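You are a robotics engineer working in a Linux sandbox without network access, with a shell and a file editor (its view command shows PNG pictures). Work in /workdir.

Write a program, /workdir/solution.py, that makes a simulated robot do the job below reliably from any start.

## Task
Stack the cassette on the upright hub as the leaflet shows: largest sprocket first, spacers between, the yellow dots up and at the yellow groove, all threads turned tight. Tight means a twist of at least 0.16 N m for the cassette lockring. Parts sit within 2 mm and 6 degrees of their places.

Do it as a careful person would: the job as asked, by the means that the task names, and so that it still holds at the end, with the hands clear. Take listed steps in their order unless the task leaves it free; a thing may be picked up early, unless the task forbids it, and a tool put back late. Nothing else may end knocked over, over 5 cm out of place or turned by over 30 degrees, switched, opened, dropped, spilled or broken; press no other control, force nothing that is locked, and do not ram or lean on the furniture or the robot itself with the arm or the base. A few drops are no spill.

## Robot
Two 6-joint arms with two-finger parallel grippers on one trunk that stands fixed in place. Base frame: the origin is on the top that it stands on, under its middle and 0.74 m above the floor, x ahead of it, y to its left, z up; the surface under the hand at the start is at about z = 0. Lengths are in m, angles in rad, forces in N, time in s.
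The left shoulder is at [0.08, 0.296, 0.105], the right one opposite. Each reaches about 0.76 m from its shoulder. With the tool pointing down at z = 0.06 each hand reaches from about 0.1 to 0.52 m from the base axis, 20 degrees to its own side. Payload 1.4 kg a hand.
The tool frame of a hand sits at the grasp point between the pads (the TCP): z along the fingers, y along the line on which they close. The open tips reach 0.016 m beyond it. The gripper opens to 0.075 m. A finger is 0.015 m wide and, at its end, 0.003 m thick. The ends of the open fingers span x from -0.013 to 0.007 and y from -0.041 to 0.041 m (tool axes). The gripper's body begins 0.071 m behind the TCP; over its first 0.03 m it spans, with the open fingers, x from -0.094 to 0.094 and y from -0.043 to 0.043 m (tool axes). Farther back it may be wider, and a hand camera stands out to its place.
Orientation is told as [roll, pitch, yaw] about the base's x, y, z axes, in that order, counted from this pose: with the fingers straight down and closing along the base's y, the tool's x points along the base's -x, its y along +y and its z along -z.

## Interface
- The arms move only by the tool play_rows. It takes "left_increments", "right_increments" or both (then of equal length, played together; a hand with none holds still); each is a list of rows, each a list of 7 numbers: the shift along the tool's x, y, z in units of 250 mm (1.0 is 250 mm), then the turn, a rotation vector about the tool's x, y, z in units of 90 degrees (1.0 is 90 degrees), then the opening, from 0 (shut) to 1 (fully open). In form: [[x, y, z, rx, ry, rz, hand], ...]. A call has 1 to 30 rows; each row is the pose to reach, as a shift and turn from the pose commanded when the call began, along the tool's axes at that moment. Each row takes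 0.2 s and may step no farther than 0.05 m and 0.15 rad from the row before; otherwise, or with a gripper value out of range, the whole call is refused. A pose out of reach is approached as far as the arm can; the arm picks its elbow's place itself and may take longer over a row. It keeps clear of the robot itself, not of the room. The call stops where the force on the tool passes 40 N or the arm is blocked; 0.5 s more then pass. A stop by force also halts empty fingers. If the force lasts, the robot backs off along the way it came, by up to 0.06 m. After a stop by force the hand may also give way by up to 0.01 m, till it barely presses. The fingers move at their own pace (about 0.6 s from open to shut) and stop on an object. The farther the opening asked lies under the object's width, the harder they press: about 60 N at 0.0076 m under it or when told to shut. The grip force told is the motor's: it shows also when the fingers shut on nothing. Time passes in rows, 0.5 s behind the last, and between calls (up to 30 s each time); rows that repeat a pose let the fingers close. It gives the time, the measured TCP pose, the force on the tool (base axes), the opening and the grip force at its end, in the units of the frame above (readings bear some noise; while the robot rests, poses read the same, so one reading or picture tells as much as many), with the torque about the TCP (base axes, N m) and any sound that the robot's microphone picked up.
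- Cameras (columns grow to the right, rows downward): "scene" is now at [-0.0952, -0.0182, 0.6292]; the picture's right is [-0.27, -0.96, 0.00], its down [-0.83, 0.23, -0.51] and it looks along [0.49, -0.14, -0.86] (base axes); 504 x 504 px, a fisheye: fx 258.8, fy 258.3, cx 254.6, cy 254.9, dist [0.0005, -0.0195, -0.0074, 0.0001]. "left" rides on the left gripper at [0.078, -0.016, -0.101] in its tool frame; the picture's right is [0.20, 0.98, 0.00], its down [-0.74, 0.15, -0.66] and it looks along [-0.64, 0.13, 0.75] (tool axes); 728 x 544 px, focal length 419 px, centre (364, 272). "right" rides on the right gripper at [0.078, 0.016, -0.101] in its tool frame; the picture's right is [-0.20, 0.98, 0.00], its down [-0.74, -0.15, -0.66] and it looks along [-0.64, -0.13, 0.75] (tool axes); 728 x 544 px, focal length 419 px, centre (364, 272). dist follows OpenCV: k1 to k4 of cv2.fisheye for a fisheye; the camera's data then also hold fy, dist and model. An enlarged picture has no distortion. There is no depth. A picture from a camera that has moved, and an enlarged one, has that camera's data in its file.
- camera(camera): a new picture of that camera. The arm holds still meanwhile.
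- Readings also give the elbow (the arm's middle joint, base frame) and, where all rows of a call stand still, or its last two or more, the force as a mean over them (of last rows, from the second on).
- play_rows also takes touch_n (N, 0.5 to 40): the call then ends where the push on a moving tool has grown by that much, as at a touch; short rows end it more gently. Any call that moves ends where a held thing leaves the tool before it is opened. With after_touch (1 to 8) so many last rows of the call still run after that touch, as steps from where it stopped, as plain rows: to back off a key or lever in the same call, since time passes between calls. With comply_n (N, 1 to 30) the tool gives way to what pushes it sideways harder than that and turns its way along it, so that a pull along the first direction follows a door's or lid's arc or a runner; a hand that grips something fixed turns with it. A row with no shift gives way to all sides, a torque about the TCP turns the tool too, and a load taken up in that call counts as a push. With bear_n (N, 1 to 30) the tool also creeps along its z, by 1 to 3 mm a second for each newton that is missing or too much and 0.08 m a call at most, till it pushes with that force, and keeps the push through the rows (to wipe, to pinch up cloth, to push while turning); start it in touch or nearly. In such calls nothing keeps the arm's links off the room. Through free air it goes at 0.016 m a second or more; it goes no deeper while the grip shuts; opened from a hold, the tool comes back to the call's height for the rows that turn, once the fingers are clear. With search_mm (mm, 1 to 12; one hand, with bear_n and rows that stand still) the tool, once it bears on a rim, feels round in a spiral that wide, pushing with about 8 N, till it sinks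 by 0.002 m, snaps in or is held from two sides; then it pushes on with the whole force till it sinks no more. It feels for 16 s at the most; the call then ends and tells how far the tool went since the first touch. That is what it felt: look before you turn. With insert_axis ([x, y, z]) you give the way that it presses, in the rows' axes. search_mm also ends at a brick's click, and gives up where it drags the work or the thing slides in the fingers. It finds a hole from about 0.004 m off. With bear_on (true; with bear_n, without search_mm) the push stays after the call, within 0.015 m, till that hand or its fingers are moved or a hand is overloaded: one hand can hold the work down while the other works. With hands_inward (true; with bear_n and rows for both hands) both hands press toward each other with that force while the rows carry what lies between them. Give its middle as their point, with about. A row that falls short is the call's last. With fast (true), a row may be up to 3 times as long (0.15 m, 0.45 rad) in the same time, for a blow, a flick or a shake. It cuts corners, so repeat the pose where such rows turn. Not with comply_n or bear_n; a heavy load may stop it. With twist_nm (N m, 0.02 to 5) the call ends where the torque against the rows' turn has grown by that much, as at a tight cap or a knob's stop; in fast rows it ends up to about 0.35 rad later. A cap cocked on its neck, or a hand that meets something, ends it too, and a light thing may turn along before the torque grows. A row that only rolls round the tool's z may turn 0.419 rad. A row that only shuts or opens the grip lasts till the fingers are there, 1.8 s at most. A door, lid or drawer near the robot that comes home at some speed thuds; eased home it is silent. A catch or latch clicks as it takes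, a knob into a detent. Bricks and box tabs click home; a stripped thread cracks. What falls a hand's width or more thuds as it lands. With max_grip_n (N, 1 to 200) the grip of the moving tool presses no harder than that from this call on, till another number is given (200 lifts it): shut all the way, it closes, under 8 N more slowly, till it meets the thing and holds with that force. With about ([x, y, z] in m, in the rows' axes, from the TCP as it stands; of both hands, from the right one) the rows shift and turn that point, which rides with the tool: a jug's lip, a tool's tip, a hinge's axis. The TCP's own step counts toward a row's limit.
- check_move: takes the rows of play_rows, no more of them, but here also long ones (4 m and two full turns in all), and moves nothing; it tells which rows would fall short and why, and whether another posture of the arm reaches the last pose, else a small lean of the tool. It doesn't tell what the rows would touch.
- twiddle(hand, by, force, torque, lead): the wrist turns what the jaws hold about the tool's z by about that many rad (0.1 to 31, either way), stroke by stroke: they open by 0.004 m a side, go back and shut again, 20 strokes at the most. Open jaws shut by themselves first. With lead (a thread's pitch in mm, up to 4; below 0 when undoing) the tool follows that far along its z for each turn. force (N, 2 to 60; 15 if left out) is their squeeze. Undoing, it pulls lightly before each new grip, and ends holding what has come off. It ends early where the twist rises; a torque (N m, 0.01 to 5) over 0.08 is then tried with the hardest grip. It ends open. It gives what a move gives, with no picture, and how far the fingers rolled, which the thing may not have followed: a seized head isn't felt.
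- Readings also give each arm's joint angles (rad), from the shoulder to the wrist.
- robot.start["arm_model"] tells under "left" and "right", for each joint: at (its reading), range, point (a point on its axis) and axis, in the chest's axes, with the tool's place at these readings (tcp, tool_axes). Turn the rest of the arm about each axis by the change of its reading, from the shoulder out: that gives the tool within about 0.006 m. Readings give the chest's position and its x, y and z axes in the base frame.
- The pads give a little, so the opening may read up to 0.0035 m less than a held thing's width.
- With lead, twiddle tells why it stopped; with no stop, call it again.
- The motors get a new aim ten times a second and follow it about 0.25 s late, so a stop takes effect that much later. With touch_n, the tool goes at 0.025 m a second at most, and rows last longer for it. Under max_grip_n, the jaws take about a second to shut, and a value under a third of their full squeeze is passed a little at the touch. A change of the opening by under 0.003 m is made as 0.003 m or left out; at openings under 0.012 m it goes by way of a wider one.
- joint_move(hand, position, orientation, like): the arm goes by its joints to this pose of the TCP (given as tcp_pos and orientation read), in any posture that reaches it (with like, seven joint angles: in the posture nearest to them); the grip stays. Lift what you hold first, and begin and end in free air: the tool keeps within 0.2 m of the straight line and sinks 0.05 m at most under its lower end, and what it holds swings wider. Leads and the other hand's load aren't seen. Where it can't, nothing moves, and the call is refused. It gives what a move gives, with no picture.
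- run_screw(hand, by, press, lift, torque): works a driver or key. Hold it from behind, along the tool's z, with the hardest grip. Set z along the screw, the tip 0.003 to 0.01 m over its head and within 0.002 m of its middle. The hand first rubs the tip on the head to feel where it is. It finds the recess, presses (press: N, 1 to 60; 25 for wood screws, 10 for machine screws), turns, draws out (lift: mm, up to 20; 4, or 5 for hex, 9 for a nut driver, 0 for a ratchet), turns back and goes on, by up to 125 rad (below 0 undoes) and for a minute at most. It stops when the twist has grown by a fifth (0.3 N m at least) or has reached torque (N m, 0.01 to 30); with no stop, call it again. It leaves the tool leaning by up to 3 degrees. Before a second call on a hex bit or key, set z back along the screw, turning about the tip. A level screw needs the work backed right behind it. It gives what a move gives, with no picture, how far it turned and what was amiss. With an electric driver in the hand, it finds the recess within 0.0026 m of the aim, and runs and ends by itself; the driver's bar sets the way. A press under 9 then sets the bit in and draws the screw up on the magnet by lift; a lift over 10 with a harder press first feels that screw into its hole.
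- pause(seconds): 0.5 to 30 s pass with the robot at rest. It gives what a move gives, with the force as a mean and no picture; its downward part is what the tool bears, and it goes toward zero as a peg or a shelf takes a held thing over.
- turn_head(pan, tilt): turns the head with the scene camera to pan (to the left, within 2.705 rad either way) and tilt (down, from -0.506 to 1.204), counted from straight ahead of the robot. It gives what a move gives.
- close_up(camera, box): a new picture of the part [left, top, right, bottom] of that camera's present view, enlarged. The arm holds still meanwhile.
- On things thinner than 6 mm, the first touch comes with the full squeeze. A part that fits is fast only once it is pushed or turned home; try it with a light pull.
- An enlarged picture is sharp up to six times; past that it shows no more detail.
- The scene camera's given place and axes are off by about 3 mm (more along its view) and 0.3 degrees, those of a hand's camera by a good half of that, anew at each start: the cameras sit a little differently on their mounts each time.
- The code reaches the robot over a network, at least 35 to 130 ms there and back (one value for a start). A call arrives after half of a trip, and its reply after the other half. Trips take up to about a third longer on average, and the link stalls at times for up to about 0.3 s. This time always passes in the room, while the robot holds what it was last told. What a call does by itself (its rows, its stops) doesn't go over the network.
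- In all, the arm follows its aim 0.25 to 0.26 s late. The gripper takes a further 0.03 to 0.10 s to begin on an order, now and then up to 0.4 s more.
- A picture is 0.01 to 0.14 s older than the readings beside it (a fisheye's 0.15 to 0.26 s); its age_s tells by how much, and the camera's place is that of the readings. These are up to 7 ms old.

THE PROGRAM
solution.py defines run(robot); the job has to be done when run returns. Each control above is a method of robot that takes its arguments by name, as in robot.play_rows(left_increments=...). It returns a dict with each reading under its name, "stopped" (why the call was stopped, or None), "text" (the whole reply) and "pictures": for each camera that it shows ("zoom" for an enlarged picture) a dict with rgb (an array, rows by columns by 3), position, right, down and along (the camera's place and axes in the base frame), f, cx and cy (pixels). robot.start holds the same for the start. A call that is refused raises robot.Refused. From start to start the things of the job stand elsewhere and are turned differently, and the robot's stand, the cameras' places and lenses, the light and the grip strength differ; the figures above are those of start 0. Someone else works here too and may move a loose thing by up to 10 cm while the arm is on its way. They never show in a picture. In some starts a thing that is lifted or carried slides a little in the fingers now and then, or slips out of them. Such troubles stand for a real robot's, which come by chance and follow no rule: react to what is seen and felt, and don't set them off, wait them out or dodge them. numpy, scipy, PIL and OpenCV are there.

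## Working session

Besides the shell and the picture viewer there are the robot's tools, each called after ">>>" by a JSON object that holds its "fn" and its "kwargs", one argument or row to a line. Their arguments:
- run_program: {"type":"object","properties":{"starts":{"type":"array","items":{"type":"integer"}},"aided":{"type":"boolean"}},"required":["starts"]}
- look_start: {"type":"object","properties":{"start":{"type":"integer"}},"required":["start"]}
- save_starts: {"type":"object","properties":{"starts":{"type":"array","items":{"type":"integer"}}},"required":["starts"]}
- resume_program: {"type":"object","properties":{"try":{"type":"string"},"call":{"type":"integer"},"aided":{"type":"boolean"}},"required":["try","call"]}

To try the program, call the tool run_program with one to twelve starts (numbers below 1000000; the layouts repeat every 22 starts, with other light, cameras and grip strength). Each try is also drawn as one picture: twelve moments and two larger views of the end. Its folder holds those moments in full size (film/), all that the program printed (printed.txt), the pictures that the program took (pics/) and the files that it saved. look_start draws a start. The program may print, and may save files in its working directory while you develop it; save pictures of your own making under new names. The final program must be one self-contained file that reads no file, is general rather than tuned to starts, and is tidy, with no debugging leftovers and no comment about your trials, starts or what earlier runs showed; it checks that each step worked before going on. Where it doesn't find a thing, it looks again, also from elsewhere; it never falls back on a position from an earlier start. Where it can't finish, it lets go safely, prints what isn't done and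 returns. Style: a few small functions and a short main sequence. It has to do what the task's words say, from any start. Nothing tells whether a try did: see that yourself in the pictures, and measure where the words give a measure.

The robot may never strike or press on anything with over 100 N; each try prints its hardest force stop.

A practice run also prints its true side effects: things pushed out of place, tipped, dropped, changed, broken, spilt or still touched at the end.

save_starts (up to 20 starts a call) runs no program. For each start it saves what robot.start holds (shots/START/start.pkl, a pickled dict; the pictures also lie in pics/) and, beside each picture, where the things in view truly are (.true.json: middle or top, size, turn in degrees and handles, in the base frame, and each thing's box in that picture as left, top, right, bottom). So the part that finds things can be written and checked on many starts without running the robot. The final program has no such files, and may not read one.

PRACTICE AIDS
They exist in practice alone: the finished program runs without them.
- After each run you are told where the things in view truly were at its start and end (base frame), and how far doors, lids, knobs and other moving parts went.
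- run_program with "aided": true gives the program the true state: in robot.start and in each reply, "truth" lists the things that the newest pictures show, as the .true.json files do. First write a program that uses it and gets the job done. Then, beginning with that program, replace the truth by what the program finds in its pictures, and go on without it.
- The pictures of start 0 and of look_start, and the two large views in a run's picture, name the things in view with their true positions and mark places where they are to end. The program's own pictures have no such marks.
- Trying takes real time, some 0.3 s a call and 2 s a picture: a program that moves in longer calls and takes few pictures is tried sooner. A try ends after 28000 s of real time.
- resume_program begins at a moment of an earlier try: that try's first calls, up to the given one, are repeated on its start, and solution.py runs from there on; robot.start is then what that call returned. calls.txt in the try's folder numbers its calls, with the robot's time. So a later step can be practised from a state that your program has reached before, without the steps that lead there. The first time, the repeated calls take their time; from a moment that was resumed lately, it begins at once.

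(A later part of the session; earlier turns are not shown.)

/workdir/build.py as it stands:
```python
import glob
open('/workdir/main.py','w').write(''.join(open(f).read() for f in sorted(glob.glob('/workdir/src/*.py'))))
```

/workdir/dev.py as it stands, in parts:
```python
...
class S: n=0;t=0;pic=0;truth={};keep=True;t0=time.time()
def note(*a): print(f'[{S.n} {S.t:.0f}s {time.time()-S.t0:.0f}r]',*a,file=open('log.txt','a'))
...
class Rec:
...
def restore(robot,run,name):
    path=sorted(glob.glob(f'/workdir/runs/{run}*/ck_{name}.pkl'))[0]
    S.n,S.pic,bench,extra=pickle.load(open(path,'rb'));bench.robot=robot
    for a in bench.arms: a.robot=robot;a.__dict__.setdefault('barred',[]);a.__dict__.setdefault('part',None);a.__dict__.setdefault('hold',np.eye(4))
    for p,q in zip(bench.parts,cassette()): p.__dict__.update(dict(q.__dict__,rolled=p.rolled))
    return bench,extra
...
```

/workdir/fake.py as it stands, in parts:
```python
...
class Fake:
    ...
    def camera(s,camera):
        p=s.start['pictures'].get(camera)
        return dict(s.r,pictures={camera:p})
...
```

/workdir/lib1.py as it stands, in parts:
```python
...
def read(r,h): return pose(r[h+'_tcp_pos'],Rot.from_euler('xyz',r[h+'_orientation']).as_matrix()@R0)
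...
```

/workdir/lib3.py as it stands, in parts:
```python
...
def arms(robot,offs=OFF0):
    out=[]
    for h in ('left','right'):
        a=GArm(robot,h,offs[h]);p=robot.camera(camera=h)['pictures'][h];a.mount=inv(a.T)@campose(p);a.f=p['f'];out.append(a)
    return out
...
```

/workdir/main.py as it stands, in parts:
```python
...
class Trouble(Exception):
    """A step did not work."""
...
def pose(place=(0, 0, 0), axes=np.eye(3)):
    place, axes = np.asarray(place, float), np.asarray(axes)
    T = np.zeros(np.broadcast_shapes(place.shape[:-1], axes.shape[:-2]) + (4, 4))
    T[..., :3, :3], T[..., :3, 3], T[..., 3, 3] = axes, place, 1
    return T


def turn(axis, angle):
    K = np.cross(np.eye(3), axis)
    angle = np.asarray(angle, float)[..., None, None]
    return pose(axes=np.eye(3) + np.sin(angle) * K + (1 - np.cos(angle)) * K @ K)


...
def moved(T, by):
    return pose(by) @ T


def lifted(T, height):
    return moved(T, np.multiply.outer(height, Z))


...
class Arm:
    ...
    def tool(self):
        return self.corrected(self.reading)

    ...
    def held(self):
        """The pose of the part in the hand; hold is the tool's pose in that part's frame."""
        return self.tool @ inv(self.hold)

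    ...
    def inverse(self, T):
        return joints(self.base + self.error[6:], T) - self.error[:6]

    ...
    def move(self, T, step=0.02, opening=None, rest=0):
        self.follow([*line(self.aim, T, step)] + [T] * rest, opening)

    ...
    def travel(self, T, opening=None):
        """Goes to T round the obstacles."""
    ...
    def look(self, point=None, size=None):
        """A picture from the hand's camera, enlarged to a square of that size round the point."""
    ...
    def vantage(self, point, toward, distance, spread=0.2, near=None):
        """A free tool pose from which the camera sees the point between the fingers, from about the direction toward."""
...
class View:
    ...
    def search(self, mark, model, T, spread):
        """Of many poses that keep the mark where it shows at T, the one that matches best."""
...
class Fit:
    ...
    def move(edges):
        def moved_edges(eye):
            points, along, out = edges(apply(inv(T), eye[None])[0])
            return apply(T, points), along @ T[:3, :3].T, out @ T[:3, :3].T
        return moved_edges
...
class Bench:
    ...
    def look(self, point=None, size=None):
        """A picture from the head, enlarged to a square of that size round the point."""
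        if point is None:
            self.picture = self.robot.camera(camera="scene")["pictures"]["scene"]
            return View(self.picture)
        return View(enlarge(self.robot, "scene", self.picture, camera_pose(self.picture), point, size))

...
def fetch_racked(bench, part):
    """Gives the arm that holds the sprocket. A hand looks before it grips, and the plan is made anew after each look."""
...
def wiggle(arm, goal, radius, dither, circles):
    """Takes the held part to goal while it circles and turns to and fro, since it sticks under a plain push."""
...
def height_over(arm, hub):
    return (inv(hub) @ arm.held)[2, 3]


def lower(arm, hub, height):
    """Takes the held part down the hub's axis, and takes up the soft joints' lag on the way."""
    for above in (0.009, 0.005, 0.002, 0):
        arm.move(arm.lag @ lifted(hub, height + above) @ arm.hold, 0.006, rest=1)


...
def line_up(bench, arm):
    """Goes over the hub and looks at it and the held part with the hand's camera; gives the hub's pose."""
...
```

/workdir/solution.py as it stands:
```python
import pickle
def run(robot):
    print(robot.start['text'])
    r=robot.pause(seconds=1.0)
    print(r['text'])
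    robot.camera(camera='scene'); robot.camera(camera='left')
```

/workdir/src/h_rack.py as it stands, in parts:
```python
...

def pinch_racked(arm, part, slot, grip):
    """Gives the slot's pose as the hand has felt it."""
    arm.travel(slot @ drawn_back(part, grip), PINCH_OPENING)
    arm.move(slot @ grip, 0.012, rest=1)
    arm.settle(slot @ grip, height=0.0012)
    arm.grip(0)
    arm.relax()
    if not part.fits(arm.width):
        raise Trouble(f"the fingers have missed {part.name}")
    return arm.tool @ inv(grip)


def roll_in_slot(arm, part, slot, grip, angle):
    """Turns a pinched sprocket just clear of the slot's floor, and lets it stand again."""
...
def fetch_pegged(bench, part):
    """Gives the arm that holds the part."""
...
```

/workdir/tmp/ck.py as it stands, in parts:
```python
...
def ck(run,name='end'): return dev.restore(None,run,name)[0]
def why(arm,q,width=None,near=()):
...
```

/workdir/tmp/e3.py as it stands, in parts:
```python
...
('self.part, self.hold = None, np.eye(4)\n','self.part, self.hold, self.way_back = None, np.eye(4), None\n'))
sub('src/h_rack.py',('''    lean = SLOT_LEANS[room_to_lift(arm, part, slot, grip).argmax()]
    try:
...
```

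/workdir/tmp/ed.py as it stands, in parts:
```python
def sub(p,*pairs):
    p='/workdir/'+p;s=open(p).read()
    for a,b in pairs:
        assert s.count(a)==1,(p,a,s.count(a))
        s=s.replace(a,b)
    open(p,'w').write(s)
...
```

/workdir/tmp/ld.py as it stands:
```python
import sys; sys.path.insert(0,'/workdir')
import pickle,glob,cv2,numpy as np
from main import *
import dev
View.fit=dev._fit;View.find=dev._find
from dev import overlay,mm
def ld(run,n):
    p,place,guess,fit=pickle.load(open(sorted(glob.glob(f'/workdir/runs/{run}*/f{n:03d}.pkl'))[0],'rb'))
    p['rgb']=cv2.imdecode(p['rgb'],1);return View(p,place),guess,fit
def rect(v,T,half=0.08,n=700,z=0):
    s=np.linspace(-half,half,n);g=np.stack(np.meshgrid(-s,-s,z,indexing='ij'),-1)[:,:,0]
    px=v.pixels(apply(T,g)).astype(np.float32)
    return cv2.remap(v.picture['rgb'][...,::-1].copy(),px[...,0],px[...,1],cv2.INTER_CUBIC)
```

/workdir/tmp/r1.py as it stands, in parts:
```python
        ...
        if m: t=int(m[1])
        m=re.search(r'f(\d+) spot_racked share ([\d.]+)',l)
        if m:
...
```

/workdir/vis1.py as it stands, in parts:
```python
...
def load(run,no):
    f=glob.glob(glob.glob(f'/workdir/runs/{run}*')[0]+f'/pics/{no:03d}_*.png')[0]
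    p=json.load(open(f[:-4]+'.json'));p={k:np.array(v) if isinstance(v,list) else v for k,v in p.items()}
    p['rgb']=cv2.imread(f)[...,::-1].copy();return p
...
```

```bash
cd /workdir/tmp && cat > d1.py <<'E'
from ck import *
b=ck('045_start254','end');a=b.arms[0]
r=dict(a.reply);r['left_tcp_pos']=[0.4056, 0.0668, 0.1914];r['left_orientation']=[-0.136, -0.952, 0.325];a.reply=r
print(a.tool.round(3));print(a.held.round(3));print(a.hold.round(3))
print(why(a,a.inverse(a.tool)))
print(b.rack.round(3),b.hub.round(3))
E
python3 -W ignore d1.py; cd ..; python3 - <<'E'
import json,glob
for f in glob.glob('/workdir/shots/12/pics/000_scene*.true.json'):
    d=json.load(open(f))
    for t in (d if isinstance(d,list) else d.get('things',d)):
        if 'leaflet' in t['name'] or 'hub' in t['name']: print(t)
E
```

```text
[[-0.57 -0.16  0.81  0.41]
 [-0.16  0.98  0.09  0.07]
 [-0.81 -0.08 -0.59  0.19]
 [ 0.    0.    0.    1.  ]]
[[-0.68  0.71 -0.16  0.4 ]
 [-0.06  0.17  0.98  0.06]
 [ 0.73  0.68 -0.08  0.12]
 [ 0.    0.    0.    1.  ]]
[[-0.19  0.   -0.98  0.04]
 [-0.98  0.    0.19  0.05]
 [ 0.    1.    0.    0.  ]
 [ 0.    0.    0.    1.  ]]
(0.2, [('cam/the 32 tooth sprocket', 39.2), ('load/rack', 44.4), ('load/room', 46.0), ('load/the 32 tooth sprocket', 51.8)])
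[[ 0.88  0.47  0.    0.22]
 [-0.47  0.88  0.    0.13]
 [ 0.    0.    1.   -0.  ]
 [ 0.    0.    0.    1.  ]] [[-1.   -0.   -0.    0.31]
 [ 0.   -1.   -0.   -0.08]
 [-0.   -0.    1.    0.16]
 [ 0.    0.    0.    1.  ]]
```

```bash
cd /workdir; grep -n "CHECKPOINT 14" runs/045_start262/log.txt; n=$(grep -n "CHECKPOINT 14" runs/045_start262/log.txt | cut -d: -f1); sed -n "$n,+32p" runs/045_start262/log.txt | cut -c1-230
```

```text
244:[432 945s 1165r] CHECKPOINT 14 call 432
[432 945s 1165r] CHECKPOINT 14 call 432
[432 945s 1165r] plan the 14 tooth sprocket left lean 25 head 129 turn 0 0.1
[435 955s 1172r] f075 spot_flat share 0.61 off [ 4.7 -2.   5.9] [ 1.2 -0.8 -0.3] at [ 174.6 -161.    28.6]
[442 966s 1186r] f076 line_up share 0.56 off [-0.  -0.2 -0.1] [ 1.3 -0.8 -0.3] at [309.2  12.5 185. ]
[442 966s 1186r] f077 find_hub_again share 0.5 off [-0.8  0.7 -0.3] [ 0.8 -1.   0.2] at [310.3  12.1 161.7]
[447 974s 1193r]   wiggle 1 part [-1.2  0.   0.6] [ 0.4  0.6 -0.2] aim [-0.9  0.2 -2.6] [-0.   0.5  0.1] F [1.1, -0.7, 0.8] w 59.1
[448 977s 1196r]   wiggle 1 part [-0.6  1.1  0.3] [ 0.9  1.  -0.1] aim [-0.9  0.1 -5. ] [-0.   0.5  0.1] F [-0.3, 0.9, 2.4] w 59.1
[449 982s 1200r]   wiggle 2 part [-1.7  1.8  0.6] [ 0.9  1.  -0.3] aim [-0.9  0.1 -5.3] [-0.   0.5  0.1] F [-1.0, 1.7, 0.4] w 59.1
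[449 982s 1200r] slip_on -> 0.6 depth -8.6
[449 982s 1200r]   ?? trouble ('the 14 tooth sprocket does not go on the hub',) ['put_on_by_edge', 'stack', 'stack', 'run']
[452 984s 1204r] f078 line_up share 0.66 off [-0.  -0.   0.2] [-0.3  0.1  0. ] at [309.5  13.8 185.9]
[452 984s 1205r] f079 find_hub_again share 0.53 off [-0.   1.7 -0.9] [ 0.8 -0.9  0. ] at [309.6  11.2 161.1]
[457 992s 1212r]   wiggle 1 part [-0.2  1.1  1.7] [ 0.7  0.6 -0.1] aim [-0.7  0.9 -1.2] [0.3 0.5 0.1] F [-0.4, 0.7, 0.8] w 59.1
[458 997s 1217r]   wiggle 2 part [-1.1  1.9  1.6] [ 0.9  0.9 -0.1] aim [-0.7  0.9 -2.5] [0.3 0.5 0.1] F [-0.7, 0.2, 1.1] w 59.1
[458 997s 1217r] slip_on -> 1.6 depth -8.6
[458 997s 1217r]   ?? trouble ('the 14 tooth sprocket does not go on the hub',) ['put_on_by_edge', 'stack', 'stack', 'run']
[461 1000s 1220r] f080 line_up share 0.55 off [ 0.  -0.1 -0. ] [ 0.3 -0.1 -0.1] at [309.4  13.  187.4]
[461 1000s 1221r] f081 find_hub_again share 0.53 off [ 0.1  1.2 -0.4] [ 0.8 -0.8  0.1] at [309.5  11.6 161.6]
[466 1008s 1228r]   wiggle 1 part [0.  1.  1.1] [ 0.9  0.3 -0.4] aim [-0.4  1.4 -1.3] [ 0.6  0.2 -0.1] F [0.0, 0.9, -0.3] w 59.1
[467 1012s 1233r]   wiggle 2 part [-1.4  1.9  0.8] [ 1.2  0.7 -0.4] aim [-0.5  1.4 -3.2] [ 0.6  0.2 -0.1] F [-1.6, 2.6, -1.5] w 59.1
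[467 1012s 1233r] slip_on -> 0.8 depth -8.6
[467 1012s 1233r]   ?? trouble ('the 14 tooth sprocket does not go on the hub',) ['put_on_by_edge', 'stack', 'stack', 'run']
[470 1015s 1238r] f082 line_up share 0.57 off [-0.1  0.1 -0.1] [-0.1  0.   0.1] at [309.2  13.5 186.9]
[470 1015s 1238r] f083 find_hub_again share 0.55 off [ 0.2  1.6 -0.5] [ 0.8 -1.1 -0. ] at [309.4  11.3 161.5]
[475 1023s 1246r]   wiggle 1 part [-0.5  0.1  1. ] [ 0.5  0.2 -0.2] aim [-0.6  0.8 -1.7] [0.3 0.2 0.2] F [-0.4, 0.5, 0.7] w 59.1
[476 1026s 1248r]   wiggle 1 part [-0.7  1.4  1.2] [ 0.9  0.7 -0.1] aim [-0.6  0.8 -3.7] [0.3 0.2 0.2] F [0.9, -0.6, 3.1] w 59.1
[477 1030s 1252r]   wiggle 2 part [-1.7  2.4  0.9] [ 1.2  1.  -0.2] aim [-0.6  0.8 -3.5] [0.3 0.2 0.2] F [-0.3, 0.7, 1.4] w 59.1
[477 1030s 1252r] slip_on -> 0.9 depth -8.6
[477 1030s 1252r]   ?? trouble ('the 14 tooth sprocket does not go on the hub',) ['put_on_by_edge', 'stack', 'stack', 'run']
[480 1033s 1256r] f084 line_up share 0.6 off [-0.1 -0.   0.1] [0.2 0.1 0.1] at [309.7  13.7 185.9]
[480 1033s 1257r] f085 find_hub_again share 0.55 off [-0.   1.3 -0.3] [ 0.8 -0.9  0. ] at [309.5  11.5 161.7]
[485 1041s 1264r]   wiggle 1 part [-0.8  0.   0.9] [ 0.6  0.6 -0. ] aim [-1.   0.1 -3.8] [0.2 0.2 0.1] F [-0.4, 0.0, 3.2] w 59.1
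[486 1044s 1266r]   wiggle 1 part [-0.9  0.8  0.9] [ 1.2  0.7 -0.1] aim [-1.   0.1 -5.9] [0.2 0.2 0.1] F [-1.1, 0.6, 0.7] w 59.1
```

```bash
cd /workdir && for r in runs/045* runs/041*; do echo $(basename $r) $(grep -h "plan the 1[124] tooth" $r/log.txt | sed 's/.*plan the//; s/tooth sprocket//; s/turn.*//' | tr '\n' '|') $(grep -c "1[124] tooth sprocket does not go" $r/log.txt); done
```

```text
045_start245 14 right lean 30 head -90 | 12 right lean 25 head -120 | 11 right lean 25 head -139 | 0
045_start246 14 right lean 15 head -154 | 12 right lean 25 head 180 | 11 right lean 25 head -172 | 0
045_start248 14 right lean 25 head -129 | 12 right lean 25 head -150 | 11 right lean 25 head -139 | 2
045_start250 14 right lean 25 head -103 | 12 right lean 25 head -120 | 11 right lean 25 head -139 | 0
045_start252 14 right lean 25 head -103 | 12 right lean 25 head 180 | 11 right lean 25 head -172 | 0
045_start254 0
045_start256 14 right lean 25 head 180 | 12 right lean 25 head -120 | 11 right lean 25 head -139 | 1
045_start257 14 right lean 25 head -103 | 12 right lean 25 head -120 | 11 right lean 25 head -139 | 1
045_start260 14 right lean 10 head -167 | 12 right lean 25 head 180 | 11 right lean 25 head -172 | 0
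045_start262 14 left lean 25 head 129 | 7
041_start110 14 right lean 25 head -103 | 12 left lean 25 head 120 | 11 right lean 25 head -139 | 0
041_start111 14 right lean 10 head -154 | 12 right lean 25 head 180 | 11 right lean 25 head -155 | 0
041_start115 14 left lean 25 head 129 | 12 right lean 25 head -120 | 11 right lean 25 head -155 | 1
041_start119 14 left lean 25 head 129 | 12 left lean 25 head 120 | 11 left lean 30 head 139 | 1
041_start123 14 right lean 10 head -129 | 14 right lean 8 head -129 | 0
041_start125 0
041_start126 14 right lean 25 head 129 | 12 right lean 25 head 120 | 11 right lean 25 head 139 | 0
041_start128 14 right lean 8 head -154 | 14 right lean 8 head -154 | 14 right lean 8 head -154 | 14 right lean 8 head -154 | 0
```

```bash
cd /workdir && python3 tmp/m.py 2 728 045_start262:76 045_start262:77 045_start262:79 045_start262:83; cat tmp/m.py
```

```text
"""montage: python3 tmp/m.py cols width run:fit ... or paths"""
import sys,glob,cv2,numpy as np
cols,w=int(sys.argv[1]),int(sys.argv[2]);ims=[]
for a in sys.argv[3:]:
    if ':' in a:
        r,n=a.split(':');a=(sorted(glob.glob(f'/workdir/runs/{r}*/pics/{n[1:]}_*.png')) if n[0]=='p' else sorted(glob.glob(f'/workdir/runs/{r}*/f{int(n):03d}_*.jpg')))[0]
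    im=cv2.imread(a);h=w*3//4;s=min(w/im.shape[1],h/im.shape[0]);im=cv2.resize(im,None,fx=s,fy=s,interpolation=cv2.INTER_AREA)
    c=np.zeros((h,w,3),np.uint8);c[:im.shape[0],:im.shape[1]]=im[:h,:w];cv2.putText(c,a.split('_start')[-1][:26],(3,14),0,.5,(0,255,255),1);ims.append(c)
while len(ims)%cols: ims.append(0*ims[0])
cv2.imwrite('/workdir/tmp/a.png',np.vstack([np.hstack(ims[i:i+cols]) for i in range(0,len(ims),cols)]))
```

View /workdir/tmp/a.png

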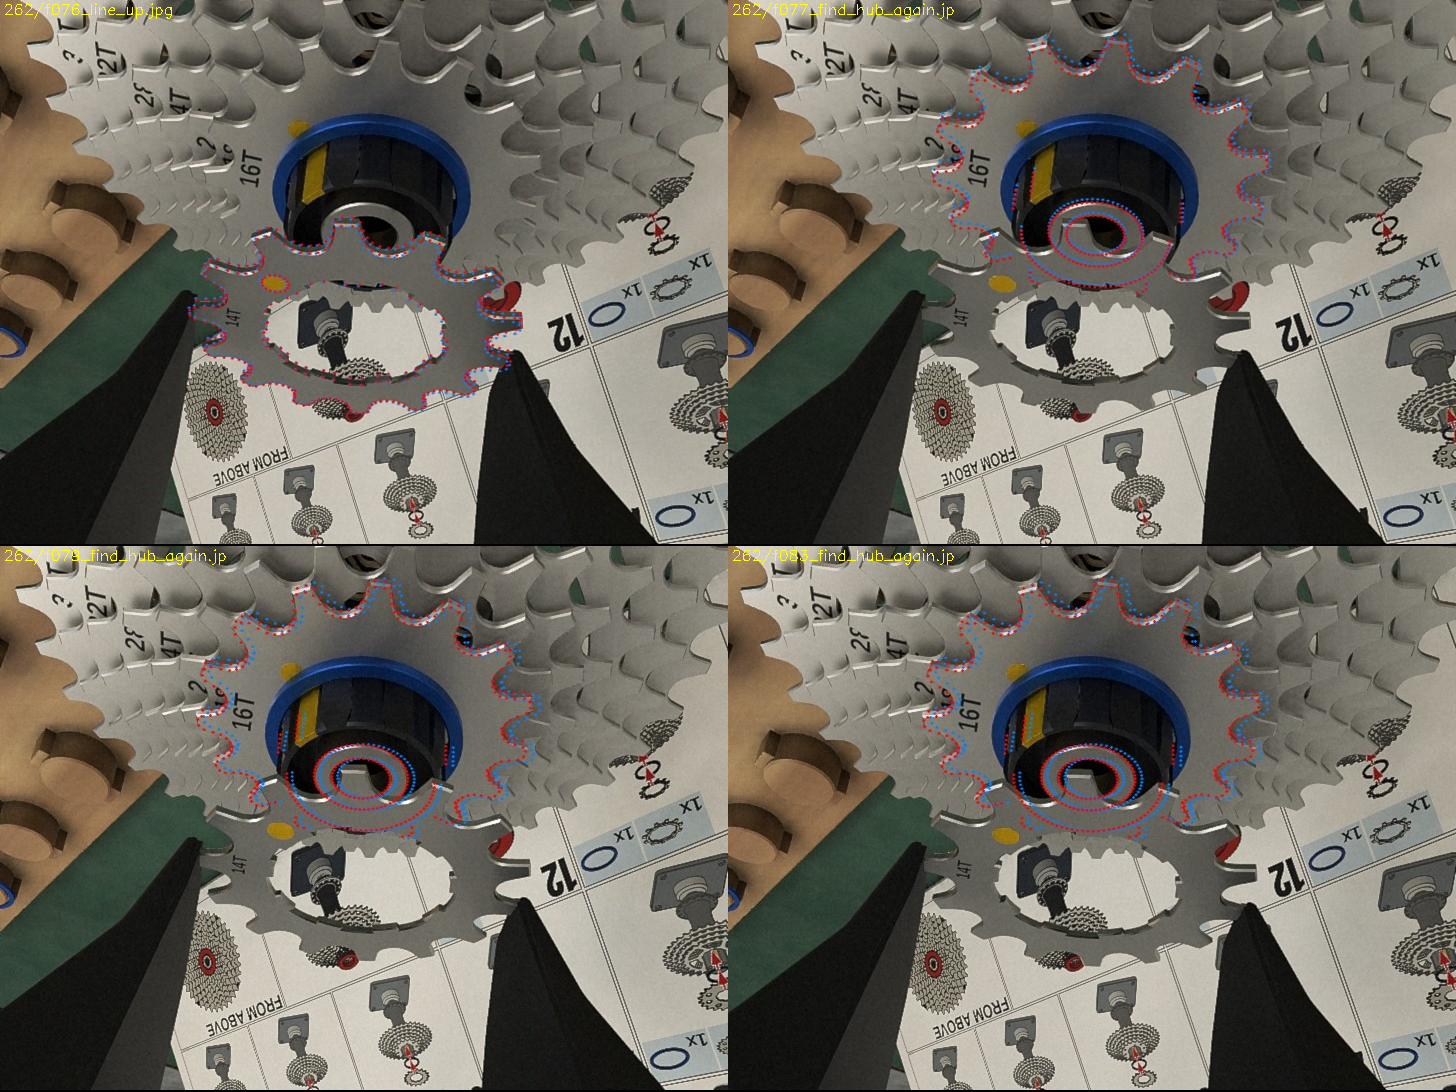

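```bash
cd /workdir && for r in 246 252 257; do grep -h -B3 "touches something" runs/045_start$r/log.txt | cut -c1-200; done; cat tmp/sol_stack.py
```

```text
[92 196s 209r] f017 spot_racked share 0.71 off [ 3.8 -0.1 -0.4] [-2.8  1.1  1.8] at [391.5 -48.3  87. ]
[92 196s 209r] plan 36 right from -25 tip 35 side 1 turn 0 rolled -72.0 0.2
[99 208s 225r] pinch_racked right P [409.1 -26.5 153.5] lag [ 0. -0.  0.] [ 0. -0. -0.] F [0.9, 0.9, 1.6] w 1.2 52.2
[101 211s 231r]   ?? trouble ('the right hand touches something',) ['settle', 'lift_from_slot', 'fetch_racked']
[39 105s 101r] f012 spot_racked share 0.77 off [-1.2  4.7  2.1] [-1.5  1.9 -0.4] at [308.9  45.3  87.9]
[39 105s 101r] plan 36 right from -35 tip 40 side 1 turn 0 rolled -75.4 0.2
[44 114s 111r] pinch_racked right P [305.2  75.4 146.5] lag [ 0.3  0.  -0.1] [-0.1 -0.   0.1] F [-1.5, -0.6, 0.5] w 1.2 58.1
[47 118s 120r]   ?? trouble ('the right hand touches something',) ['settle', 'lift_from_slot', 'fetch_racked']
[51 128s 133r] f013 spot_racked share 0.72 off [-4.8  2.8 -0.4] [-2.8 -0.5 -1.3] at [345.6 165.1  89.1]
[51 128s 134r] plan 36 right from -55 tip -10 side 1 turn 0 rolled -136.4 0.2
[57 138s 144r] pinch_racked right P [356.2 144.1 158.1] lag [-0.1  0.2  0.3] [ 0.1 -0.2  0.1] F [4.5, 3.0, 2.8] w 0.7 58.2
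[59 141s 151r]   ?? trouble ('the right hand touches something',) ['settle', 'lift_from_slot', 'fetch_racked']
--
[73 179s 191r] f014 spot_racked share 0.75 off [-5.5 -2.8 -1.2] [-2.7 -0.8 -0.1] at [345.  160.5  88.5]
[73 179s 192r] plan 36 right from -55 tip -10 side 1 turn 0 rolled -136.5 0.2
[83 193s 204r] pinch_racked right P [356.9 140.6 155.3] lag [ 1.  -0.1 -0. ] [ 0.  -0.1 -0.2] F [-0.9, 0.1, 1.3] w 0.7 58.1
[85 195s 208r]   ?? trouble ('the right hand touches something',) ['settle', 'lift_from_slot', 'fetch_racked']
--
[98 232s 253r] f015 spot_racked share 0.79 off [-5.  -1.2 -5.4] [-1.9 -1.5 -4.6] at [349.4 156.3  89.3]
[98 232s 253r] plan 36 right from -55 tip -25 side 1 turn 0 rolled -141.1 0.2
[103 242s 263r] pinch_racked right P [364.  119.1 153.1] lag [ 0.4 -0.3 -0.2] [ 0.  -0.1 -0. ] F [-1.9, -1.9, 0.0] w 1.1 58.0
[105 244s 270r]   ?? trouble ('the right hand touches something',) ['settle', 'lift_from_slot', 'fetch_racked']
import sys; sys.path.insert(0,'/workdir')
from dev import *
import resource,traceback
def run(robot):
    robot=Rec(robot)
    bench=Bench(robot);prepare(bench)
    try:
        for i,part in enumerate(bench.parts[:-1]):
            checkpoint(str(i),bench)
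            r=stack(bench,part)
            if r is None or abs(r[2,3]-part.seat)>0.004: break
    except Trouble as e: note('TROUBLE',e,[x.name for x in traceback.extract_tb(e.__traceback__)][2:])
    checkpoint('end',bench)
    note('mem',resource.getrusage(0).ru_maxrss//1024,'cpu',time.process_time())
```

```bash
cd /workdir && cat >> dev.py <<'E'
def here(robot,run,name):
    import re
    start=re.search(r'start(\d+)',os.getcwd()); start=start.group(1) if start else open('/workdir/tmp/which.txt').read().strip()
    return restore(Rec(robot),f'{run}_start{start}',name)[0]
E
cat > tmp/sol_l.py <<'E'
import sys; sys.path.insert(0,'/workdir')
from dev import *
_l=main.lift_from_slot
def lift(b,arm,*a):
    S.verbose=True;note('q',arm.inverse(arm.aim))
    try: return _l(b,arm,*a)
    finally: S.verbose=False
main.lift_from_slot=lift
def run(robot):
    note(os.getcwd())
    bench=here(robot,'045','0')
    main.fetch_racked(bench,bench.parts[0])
E
cp tmp/sol_l.py solution.py; echo 257 > tmp/which.txt; grep CHECKPOINT runs/045_start2{57,52,46}/log.txt | grep "CHECKPOINT 0"
```

```text
runs/045_start257/log.txt:[26 66s 60r] CHECKPOINT 0 call 26
runs/045_start252/log.txt:[25 65s 59r] CHECKPOINT 0 call 25
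runs/045_start246/log.txt:[25 65s 59r] CHECKPOINT 0 call 25
```

>>> {"fn": "resume_program", "kwargs": {
  "try": "045_start257",
  "call": 26
}}

```text
start 257: the program ran to its end; ended at 144 s after 33 calls; force stops 0; side effects: cs cog is still touched; picture: runs/047_start257/film.png
truly, at the start (base frame, m): thirty six tooth sprocket middle [0.35, 0.157, 0.086], turned 108.0 degrees; sprocket spacer middle [0.379, -0.174, 0.027], turned -92.0 degrees; thirty two tooth sprocket middle [0.314, 0.145, 0.078], turned 108.0 degrees; sprocket spacer middle [0.376, -0.246, 0.027], turned -92.0 degrees; twenty eight tooth sprocket middle [0.277, 0.133, 0.07], turned 109.0 degrees; sprocket spacer middle [0.373, -0.318, 0.027], turned -92.0 degrees; twenty four tooth sprocket middle [0.241, 0.121, 0.062], turned 108.0 degrees; sprocket spacer middle [0.371, -0.39, 0.027], turned -92.0 degrees; twenty one tooth sprocket middle [0.204, 0.109, 0.056], turned 108.0 degrees; sprocket spacer middle [0.368, -0.462, 0.027], turned -92.0 degrees; eighteen tooth sprocket middle [0.168, 0.097, 0.05], turned 108.0 degrees; sixteen tooth sprocket middle [0.132, 0.085, 0.046], turned 108.0 degrees; fourteen tooth sprocket middle [0.227, -0.18, 0.025], turned -92.0 degrees; twelve tooth sprocket middle [0.223, -0.27, 0.025], turned -92.0 degrees; sprocket spacer middle [0.299, -0.423, 0.027], turned -92.0 degrees; red pedal body middle [0.375, 0.425, 0.06], turned -90.0 degrees
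truly, at the end (base frame, m): thirty six tooth sprocket middle [0.35, 0.159, 0.106], turned -69.0 degrees; thirty two tooth sprocket middle [0.314, 0.145, 0.078], turned 108.0 degrees; twenty eight tooth sprocket middle [0.277, 0.133, 0.07], turned 108.0 degrees; twenty four tooth sprocket middle [0.241, 0.121, 0.062], turned 108.0 degrees; twenty one tooth sprocket middle [0.204, 0.108, 0.057], turned 108.0 degrees; eighteen tooth sprocket middle [0.168, 0.096, 0.051], turned 108.0 degrees; sixteen tooth sprocket middle [0.132, 0.084, 0.047], turned 108.0 degrees; fourteen tooth sprocket middle [0.227, -0.18, 0.025], turned -92.0 degrees; cassette lockring middle [0.217, -0.44, 0.025], turned -92.0 degrees; sprocket board middle [0.24, 0.121, 0.014], turned -72.0 degrees; amber reflector middle [0.3, 0.373, 0.039], turned -90.0 degrees; red pedal body middle [0.375, 0.425, 0.06], turned -90.0 degrees; bronze sleeve middle [0.3, 0.425, 0.053], turned -90.0 degrees; dust cap middle [0.235, 0.395, 0.022], turned -90.0 degrees; small pedal bearing middle [0.175, 0.369, 0.023], turned -90.0 degrees; right pedal board middle [0.28, 0.425, 0.021], turned -90.0 degrees
```

```bash
cd /workdir && cut -c1-200 runs/047*/log.txt | tail -42
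```

```text
[0 0s 31r] /workdir/runs/047_start257
[26 0s 31r] plan 36 left from 90 tip 15 side -1 turn -85 rolled 0.0 0.3
[28 73s 37r] f011 spot_racked share 0.77 off [-1.7  2.1 -8.1] [-0.9  1.8  0. ] at [347.6 162.1  84.7]
[28 73s 37r] plan 36 left from 85 tip 10 side -1 turn -80 rolled 0.0 0.3
[34 85s 44r] pinch_racked left P [340.7 187.8 145.1] lag [ 0.   0.3 -0. ] [-0.1 -0.   0.1] F [-0.4, 1.0, 0.4] w 1.1 57.5
[37 91s 52r] roll_in_slot left P [376.2  80.1 132.8] lag [ 0.9 -0.2  0.9] [-0.5  0.  -0. ] F [-1.7, 1.8, -2.3] w 20.0 0.0
[37 91s 53r] plan 36 left from 70 tip 40 side -1 turn -55 rolled -80.0 0.3
[39 97s 58r] f012 spot_racked share 0.8 off [-2.1 -0.3  1.3] [-2.7  0.3  1.9] at [345.7 163.6  84.1]
[39 97s 58r] plan 36 left from 75 tip 30 side -1 turn -57 rolled -78.0 0.3
[44 108s 65r] pinch_racked left P [334.2 208.6 140.8] lag [ 0.2  0.4 -0. ] [ 0.  -0.2  0.1] F [-0.2, -1.2, -0.1] w 1.1 58.6
[47 114s 72r] roll_in_slot left P [360.3 130.7 180.7] lag [-1.1 -0.  -0.1] [-0.2 -0.2  0.1] F [-3.1, 2.2, -2.6] w 20.0 0.1
[47 114s 72r] plan 36 right from -55 tip -10 side 1 turn 0 rolled -135.0 0.3
[51 130s 82r] f013 spot_racked share 0.78 off [-4.9  2.4  0.2] [-2.7 -0.4 -1.9] at [345.  165.2  89.2]
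[51 130s 82r] plan 36 right from -55 tip -10 side 1 turn 0 rolled -136.9 0.3
[56 141s 90r] pinch_racked right P [355.8 144.  159.3] lag [ 0.5 -0.2 -0.1] [ 0.  -0.1  0. ] F [0.2, -0.7, -0.1] w 0.7 58.0
[56 141s 90r] q [ 0.81  0.69  0.91  0.95  0.8  -0.81]
[57 143s 92r]    lift_from_slot/g right P [356.1 143.  177.3] lag [-0.4 -1.2 -3. ] [-0.4  0.2 -0. ] F [0.0, -1.5, -1.6] w 0.7 57.6
[58 143s 94r]    move/settle right P [356.8 144.6 178.1] lag [ 0.1 -0.7 -4.7] [-0.7  0.3 -0.1] F [3.2, 2.5, -0.1] w 0.7 57.9
[59 144s 94r]    move/settle right P [357.6 143.  179.3] lag [ 1.1 -2.  -5.2] [-1.   0.4 -0.2] F [0.6, 1.2, 0.3] w 0.7 58.4
[59 144s 94r] lift_from_slot right P [357.6 143.  179.3] lag [ 1.1 -2.  -5.2] [-1.   0.4 -0.2] F [0.6, 1.2, 0.3] w 0.7 58.4
```

```bash
cd /workdir && cat > solution.py <<'E'
import sys; sys.path.insert(0,'/workdir')
from dev import *
def run(robot):
    print('\n'.join(l for l in robot.start['text'].split('\n') if 'left' not in l and 'chest' not in l))
    b=here(robot,'045','0');b.arms[1].reply=robot.start;b.arms[0].reply=robot.start
    print(b.arms[1].tool.round(4))
    robot.camera(camera='right');b.look();b.look(np.array([.35,.157,.07]),0.25)
    a=b.arms[0];a.told=a.reading;a.barred=[];p=np.array([.35,.157,.05])
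    a.travel(a.vantage(p,np.array([-.3,1,.5]),0.3));a.look(p,0.25)
E
sed -n 54,61p runs/045_start257/calls.txt
```

```text
54 135.8 s play_rows
55 136.6 s play_rows
56 137.7 s play_rows
57 138.5 s play_rows
58 140.0 s play_rows
59 141.0 s play_rows
60 143.2 s play_rows
61 144.1 s play_rows
```

>>> {"fn": "resume_program", "kwargs": {
  "try": "045_start257",
  "call": 58
}}

```text
start 257: the program ran to its end; ended at 147 s after 5 calls; force stops 0; side effects: cs cog is still touched; picture: runs/048_start257/film.png
truly, at the start (base frame, m): thirty six tooth sprocket middle [0.35, 0.157, 0.086], turned 108.0 degrees; sprocket spacer middle [0.379, -0.174, 0.027], turned -92.0 degrees; thirty two tooth sprocket middle [0.314, 0.145, 0.078], turned 108.0 degrees; sprocket spacer middle [0.376, -0.246, 0.027], turned -92.0 degrees; twenty eight tooth sprocket middle [0.277, 0.133, 0.07], turned 109.0 degrees; sprocket spacer middle [0.373, -0.318, 0.027], turned -92.0 degrees; twenty four tooth sprocket middle [0.241, 0.121, 0.062], turned 108.0 degrees; sprocket spacer middle [0.371, -0.39, 0.027], turned -92.0 degrees; twenty one tooth sprocket middle [0.204, 0.109, 0.056], turned 108.0 degrees; sprocket spacer middle [0.368, -0.462, 0.027], turned -92.0 degrees; eighteen tooth sprocket middle [0.168, 0.097, 0.05], turned 108.0 degrees; sixteen tooth sprocket middle [0.132, 0.085, 0.046], turned 108.0 degrees; fourteen tooth sprocket middle [0.227, -0.18, 0.025], turned -92.0 degrees; twelve tooth sprocket middle [0.223, -0.27, 0.025], turned -92.0 degrees; sprocket spacer middle [0.299, -0.423, 0.027], turned -92.0 degrees; red pedal body middle [0.375, 0.425, 0.06], turned -90.0 degrees
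truly, at the end (base frame, m): thirty six tooth sprocket middle [0.351, 0.157, 0.088], turned -69.0 degrees; sprocket spacer middle [0.379, -0.174, 0.027], turned -92.0 degrees; thirty two tooth sprocket middle [0.314, 0.142, 0.078], turned 108.0 degrees; sprocket spacer middle [0.376, -0.246, 0.027], turned -92.0 degrees; twenty eight tooth sprocket middle [0.277, 0.13, 0.07], turned 108.0 degrees; sprocket spacer middle [0.373, -0.318, 0.027], turned -92.0 degrees; twenty four tooth sprocket middle [0.241, 0.119, 0.062], turned 108.0 degrees; sprocket spacer middle [0.371, -0.39, 0.027], turned -92.0 degrees; twenty one tooth sprocket middle [0.204, 0.107, 0.057], turned 108.0 degrees; sprocket spacer middle [0.368, -0.462, 0.027], turned -92.0 degrees; eighteen tooth sprocket middle [0.168, 0.095, 0.051], turned 108.0 degrees; sprocket spacer middle [0.308, -0.207, 0.027], turned -92.0 degrees; sixteen tooth sprocket middle [0.131, 0.084, 0.047], turned 108.0 degrees; sprocket spacer middle [0.305, -0.279, 0.027], turned -92.0 degrees; fourteen tooth sprocket middle [0.227, -0.18, 0.025], turned -92.0 degrees; sprocket spacer middle [0.302, -0.351, 0.027], turned -92.0 degrees
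time: 140.0
right_tcp_pos: [0.3574, 0.1478, 0.1656]
right_orientation: [0.063, -0.922, 1.82]
right_wrist_force: [-0.1, 0.9, -4.7]
right_ft_torque: [0.29, -0.04, -0.19]
right_gripper_width: 0.0011
right_gripper_force: 57.5
right_joint angles: [0.806, 0.75, 0.0, 0.794, 1.051, 0.784, -0.813]
right_elbow: [0.199, -0.1561, 0.2979]
right joints allow a turn about the tool's z of: [2.967, -1.222]
head pan, tilt: [-0.302, 1.002]
[[ 0.15 -0.94 -0.3   0.36]
 [-0.58 -0.33  0.74  0.14]
 [-0.8   0.06 -0.6   0.16]
 [ 0.    0.    0.    1.  ]]
```

```bash
cd /workdir && ls runs/048*/pics; python3 tmp/m.py 2 728 $(ls runs/048*/pics/*_zoom.png | tail -2)
```

```text
080_right.json
080_right.png
081_scene.json
081_scene.png
082_zoom.json
082_zoom.png
084_zoom.json
084_zoom.png
```

View /workdir/tmp/a.png

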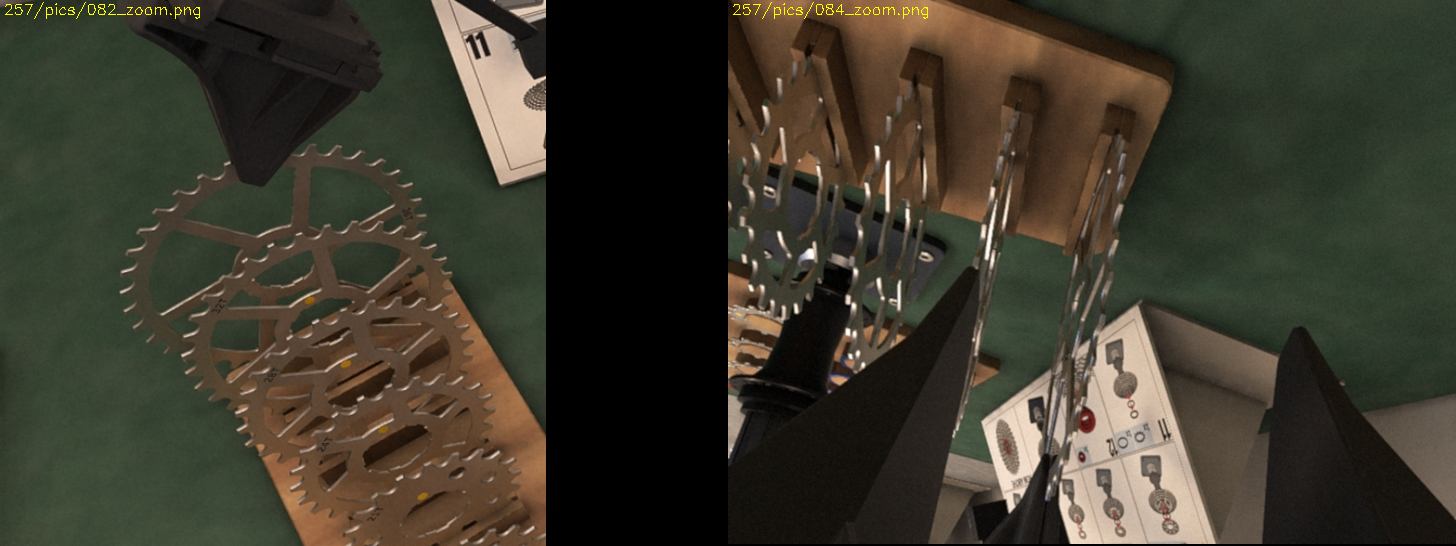

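```bash
cd /workdir/tmp && cat > d2.py <<'E'
from ld import *
import re,glob
for r in sorted(glob.glob('/workdir/runs/045*')):
    out=[];hand=''
    for l in open(r+'/log.txt'):
        m=re.search(r'plan (\d\d) (\w)',l)
        if m: teeth,hand=m.groups()
        if 'CHECKPOINT' in l: out.append('|')
        m=re.search(r'f(\d+) spot_racked',l)
        if m:
            p=pickle.load(open(f'{r}/f{m.group(1)}.pkl','rb'))[3]
            out.append(f'{hand}{np.degrees(np.arcsin(p[2,2])):+.1f}/{np.degrees(np.arctan2(-p[1,2],-p[0,2])):.0f}')
        if 'touches' in l: out.append('!!')
    print(r[-3:],re.sub(r'(\| )+','| ',' '.join(out))[:260])
E
python3 -W ignore d2.py
```

```text
245 | l+1.7/-18 l+2.5/-18 | l+1.6/-18 l+2.5/-18 | l+1.7/-18 l+2.5/-18 | l+1.6/-18 | l+0.3/-18 | l+0.4/-18 | l+0.3/-18 | |
246 | r+2.0/-31 r+2.9/-31 r+2.9/-31 r+2.9/-31 r+3.1/-31 r+3.3/-31 r+3.0/-31 !! r+2.9/-32 | l-2.0/-32 l-2.1/-33 | l+1.3/-33 l+1.3/-33 | l+0.1/-33 | l+2.4/-33 | l+1.4/-32 | l+1.0/-32 | |
248 | l+2.0/3 l+2.3/4 | l+1.9/3 l+2.6/3 | l+1.7/3 | l+1.6/3 | l+0.2/3 | l+0.2/3 | l+0.5/4 | |
250 | l+1.4/29 l+2.3/29 | l+1.4/29 l+2.5/29 | l+1.5/29 | l+1.2/29 | l+0.4/28 | l+0.5/29 | l+0.6/29 | |
252 | l+1.7/11 r+1.9/12 !! r-0.3/12 | l+0.5/11 l+0.5/11 | l+0.5/11 l+0.3/11 | l+2.9/11 l+2.4/11 | l+2.5/11 l+2.8/11 | l+2.5/11 l+2.3/11 | l+0.4/11 | |
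254 | l+1.6/-28 |
256 | l+2.1/-3 l+2.4/-3 | l+1.9/-3 l+2.9/-3 | l+2.1/-3 | l+2.2/-3 | l+0.6/-3 | l-0.2/-3 | l-0.3/-3 | |
257 | l+1.7/18 l+2.7/18 r+2.3/20 !! r+2.4/19 !! r+2.3/18 !! r+2.5/18 l+2.5/16 r+2.1/17 | l-1.8/16 l-1.9/16 r-2.0/17 | l-1.7/16 l+0.4/16 l+0.3/16 r-0.6/17 | l-1.2/16 l-1.8/16 | l+0.5/16 l+0.3/16 r+0.1/17 l-0.0/16 r+0.5/17 | l-0.8/16 l-1.1/16 | l+1.0/16 l+1.0/16 | |
260 | l+2.5/2 l+0.5/2 l-0.9/2 | l+2.1/2 l+2.8/2 | l+2.2/2 l+2.8/2 | l+1.4/3 l+1.4/3 | l+0.8/2 l-0.2/3 | l+1.4/2 l+1.3/2 | l+1.4/2 l+1.3/2 l+1.3/3 | |
262 | l+1.9/-0 | l+1.6/-1 | l+1.6/-1 | l+1.5/-0 | l+0.7/-1 l+0.3/-1 | l+0.2/-0 | l+0.2/-1 | |
```

```bash
cd /workdir && cat tmp/ed.py; python3 - <<'E'
import sys; sys.path.insert(0,'/workdir/tmp')
from ed import *
sub('src/h_rack.py','''def pinch_racked(arm, part, slot, grip):
    """Gives the slot's pose as the hand has felt it."""''','''def plumb(part, T):
    """T, tipped about the sprocket's foot till it stands upright."""
    foot = pose(-part.radius * X)
    return T @ foot @ turn(Y, -np.arctan2(T[2, 2], T[2, 0])) @ inv(foot)


def pinch_racked(arm, part, slot, grip):
    """Pinches a sprocket and stands it up, since it would wedge where it leans; gives the slot's pose as felt."""''')
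sub('src/h_rack.py','''        raise Trouble(f"the fingers have missed {part.name}")
    return arm.tool @ inv(grip)
''','''        raise Trouble(f"the fingers have missed {part.name}")
    slot = plumb(part, arm.tool @ inv(grip))
    arm.move(slot @ grip, 0.004)
    return slot
''')
E
python3 build.py
cat > tmp/sol_ins.py <<'E'
import sys; sys.path.insert(0,'/workdir')
from dev import *
import dev
W=main.wiggle.__closure__ and [c.cell_contents for c in main.wiggle.__closure__ if callable(c.cell_contents)][0]
def seek(arm,hub,true,radii,circles,push,gain):
    height=0.003;lower(arm,hub,height);lag=arm.lag;log=[]
    for k,(r,c) in enumerate(zip(radii,circles)):
        W(arm,lag@lifted(hub,height-push),r,0.025+0.012*min(k,2),c)
        height=height_over(arm,hub);log.append(((inv(true)@arm.held)[:3,3]*1000).round(1).tolist())
        if height<-0.0012: return k+1,log
        lag=moved(lag,gain*(hub-arm.held)[:3,3]*(1,1,0))
    return 0,log
def up(arm,hub):
    W(arm,lifted(pose(arm.held[:3,3],hub[:3,:3]),0.007),0.0007,0.02,1);arm.move(lifted(hub,0.016)@arm.hold,0.006)
def run(robot):
    bench=here(robot,'045','14');part=bench.parts[14]
    arm=main.fetch_pegged(bench,part);hub=line_up(bench,arm)
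    for name,v in dict(A=((.001,.002,.002,.003,.003),(1,1,2,2,2),.006,1),B=((.001,.002,.003,.004,.003),(1,2,2,3,2),.004,1)).items():
        for off in [(0,0)]*2+[(1.2*np.cos(a),1.2*np.sin(a)) for a in np.arange(6)*np.pi/3]:
            k,log=seek(arm,hub@pose([off[0]/1000,off[1]/1000,0]),hub,*v);note(name,np.round(off,1),'->',k,log)
            up(arm,hub)
        hub=line_up(bench,arm)
E
cp tmp/sol_ins.py solution.py
```

```text
def sub(p,*pairs):
    p='/workdir/'+p;s=open(p).read()
    for a,b in pairs:
        assert s.count(a)==1,(p,a,s.count(a))
        s=s.replace(a,b)
    open(p,'w').write(s)
def between(p,a,b,new):
    p='/workdir/'+p;s=open(p).read();i=s.index(a);j=s.index(b,i) if b else len(s)
    open(p,'w').write(s[:i]+new+s[j:])
Traceback (most recent call last):
  File "<stdin>", line 3, in <module>
  File "/workdir/tmp/ed.py", line 3, in sub
    for a,b in pairs:
        ^^^
ValueError: too many values to unpack (expected 2)
```

>>> {"fn": "resume_program", "kwargs": {
  "try": "045_start262",
  "call": 432
}}

```text
start 262: the program ran to its end; ended at 1330 s after 176 calls; force stops 0; side effects: cs cog is still touched; picture: runs/049_start262/film.png
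truly, at the start (base frame, m): thirty six tooth sprocket middle [0.394, 0.154, 0.086], turned 90.0 degrees; sprocket spacer middle [0.329, -0.128, 0.027], turned -84.0 degrees; thirty two tooth sprocket middle [0.356, 0.155, 0.078], turned 90.0 degrees; twenty eight tooth sprocket middle [0.318, 0.155, 0.07], turned 90.0 degrees; sprocket spacer middle [0.345, -0.272, 0.027], turned -84.0 degrees; twenty four tooth sprocket middle [0.28, 0.155, 0.062], turned 90.0 degrees; sprocket spacer middle [0.353, -0.343, 0.027], turned -84.0 degrees; twenty one tooth sprocket middle [0.241, 0.155, 0.056], turned 90.0 degrees; sprocket spacer middle [0.361, -0.415, 0.027], turned -84.0 degrees; eighteen tooth sprocket middle [0.203, 0.156, 0.05], turned 90.0 degrees; sprocket spacer middle [0.263, -0.172, 0.027], turned -84.0 degrees; sixteen tooth sprocket middle [0.165, 0.156, 0.046], turned 90.0 degrees; sprocket spacer middle [0.271, -0.244, 0.027], turned -84.0 degrees; fourteen tooth sprocket middle [0.179, -0.157, 0.025], turned -84.0 degrees; sprocket spacer middle [0.279, -0.315, 0.027], turned -84.0 degrees; twelve tooth sprocket middle [0.189, -0.247, 0.025], turned -84.0 degrees
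truly, at the end (base frame, m): thirty six tooth sprocket middle [0.31, 0.015, 0.126], turned -90.0 degrees; thirty two tooth sprocket middle [0.31, 0.015, 0.13], turned -90.0 degrees; twenty eight tooth sprocket middle [0.31, 0.015, 0.134], turned -90.0 degrees; sprocket spacer middle [0.31, 0.015, 0.151], turned -31.0 degrees; twenty four tooth sprocket middle [0.31, 0.015, 0.138], turned -90.0 degrees; sprocket spacer middle [0.353, -0.343, 0.027], turned -84.0 degrees; twenty one tooth sprocket middle [0.31, 0.015, 0.142], turned -90.0 degrees; eighteen tooth sprocket middle [0.31, 0.015, 0.145], turned -90.0 degrees; sixteen tooth sprocket middle [0.31, 0.015, 0.149], turned -90.0 degrees; fourteen tooth sprocket middle [0.309, 0.017, 0.186], turned -90.0 degrees; twelve tooth sprocket middle [0.189, -0.247, 0.025], turned -84.0 degrees; eleven tooth sprocket middle [0.199, -0.331, 0.026], turned -84.0 degrees; cassette lockring middle [0.208, -0.416, 0.025], turned -84.0 degrees; sprocket board middle [0.279, 0.155, 0.014], turned -90.0 degrees; cassette leaflet middle [0.54, -0.127, 0.133], turned -85.0 degrees; spacer board middle [0.266, -0.28, 0.015], turned -84.0 degrees
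```

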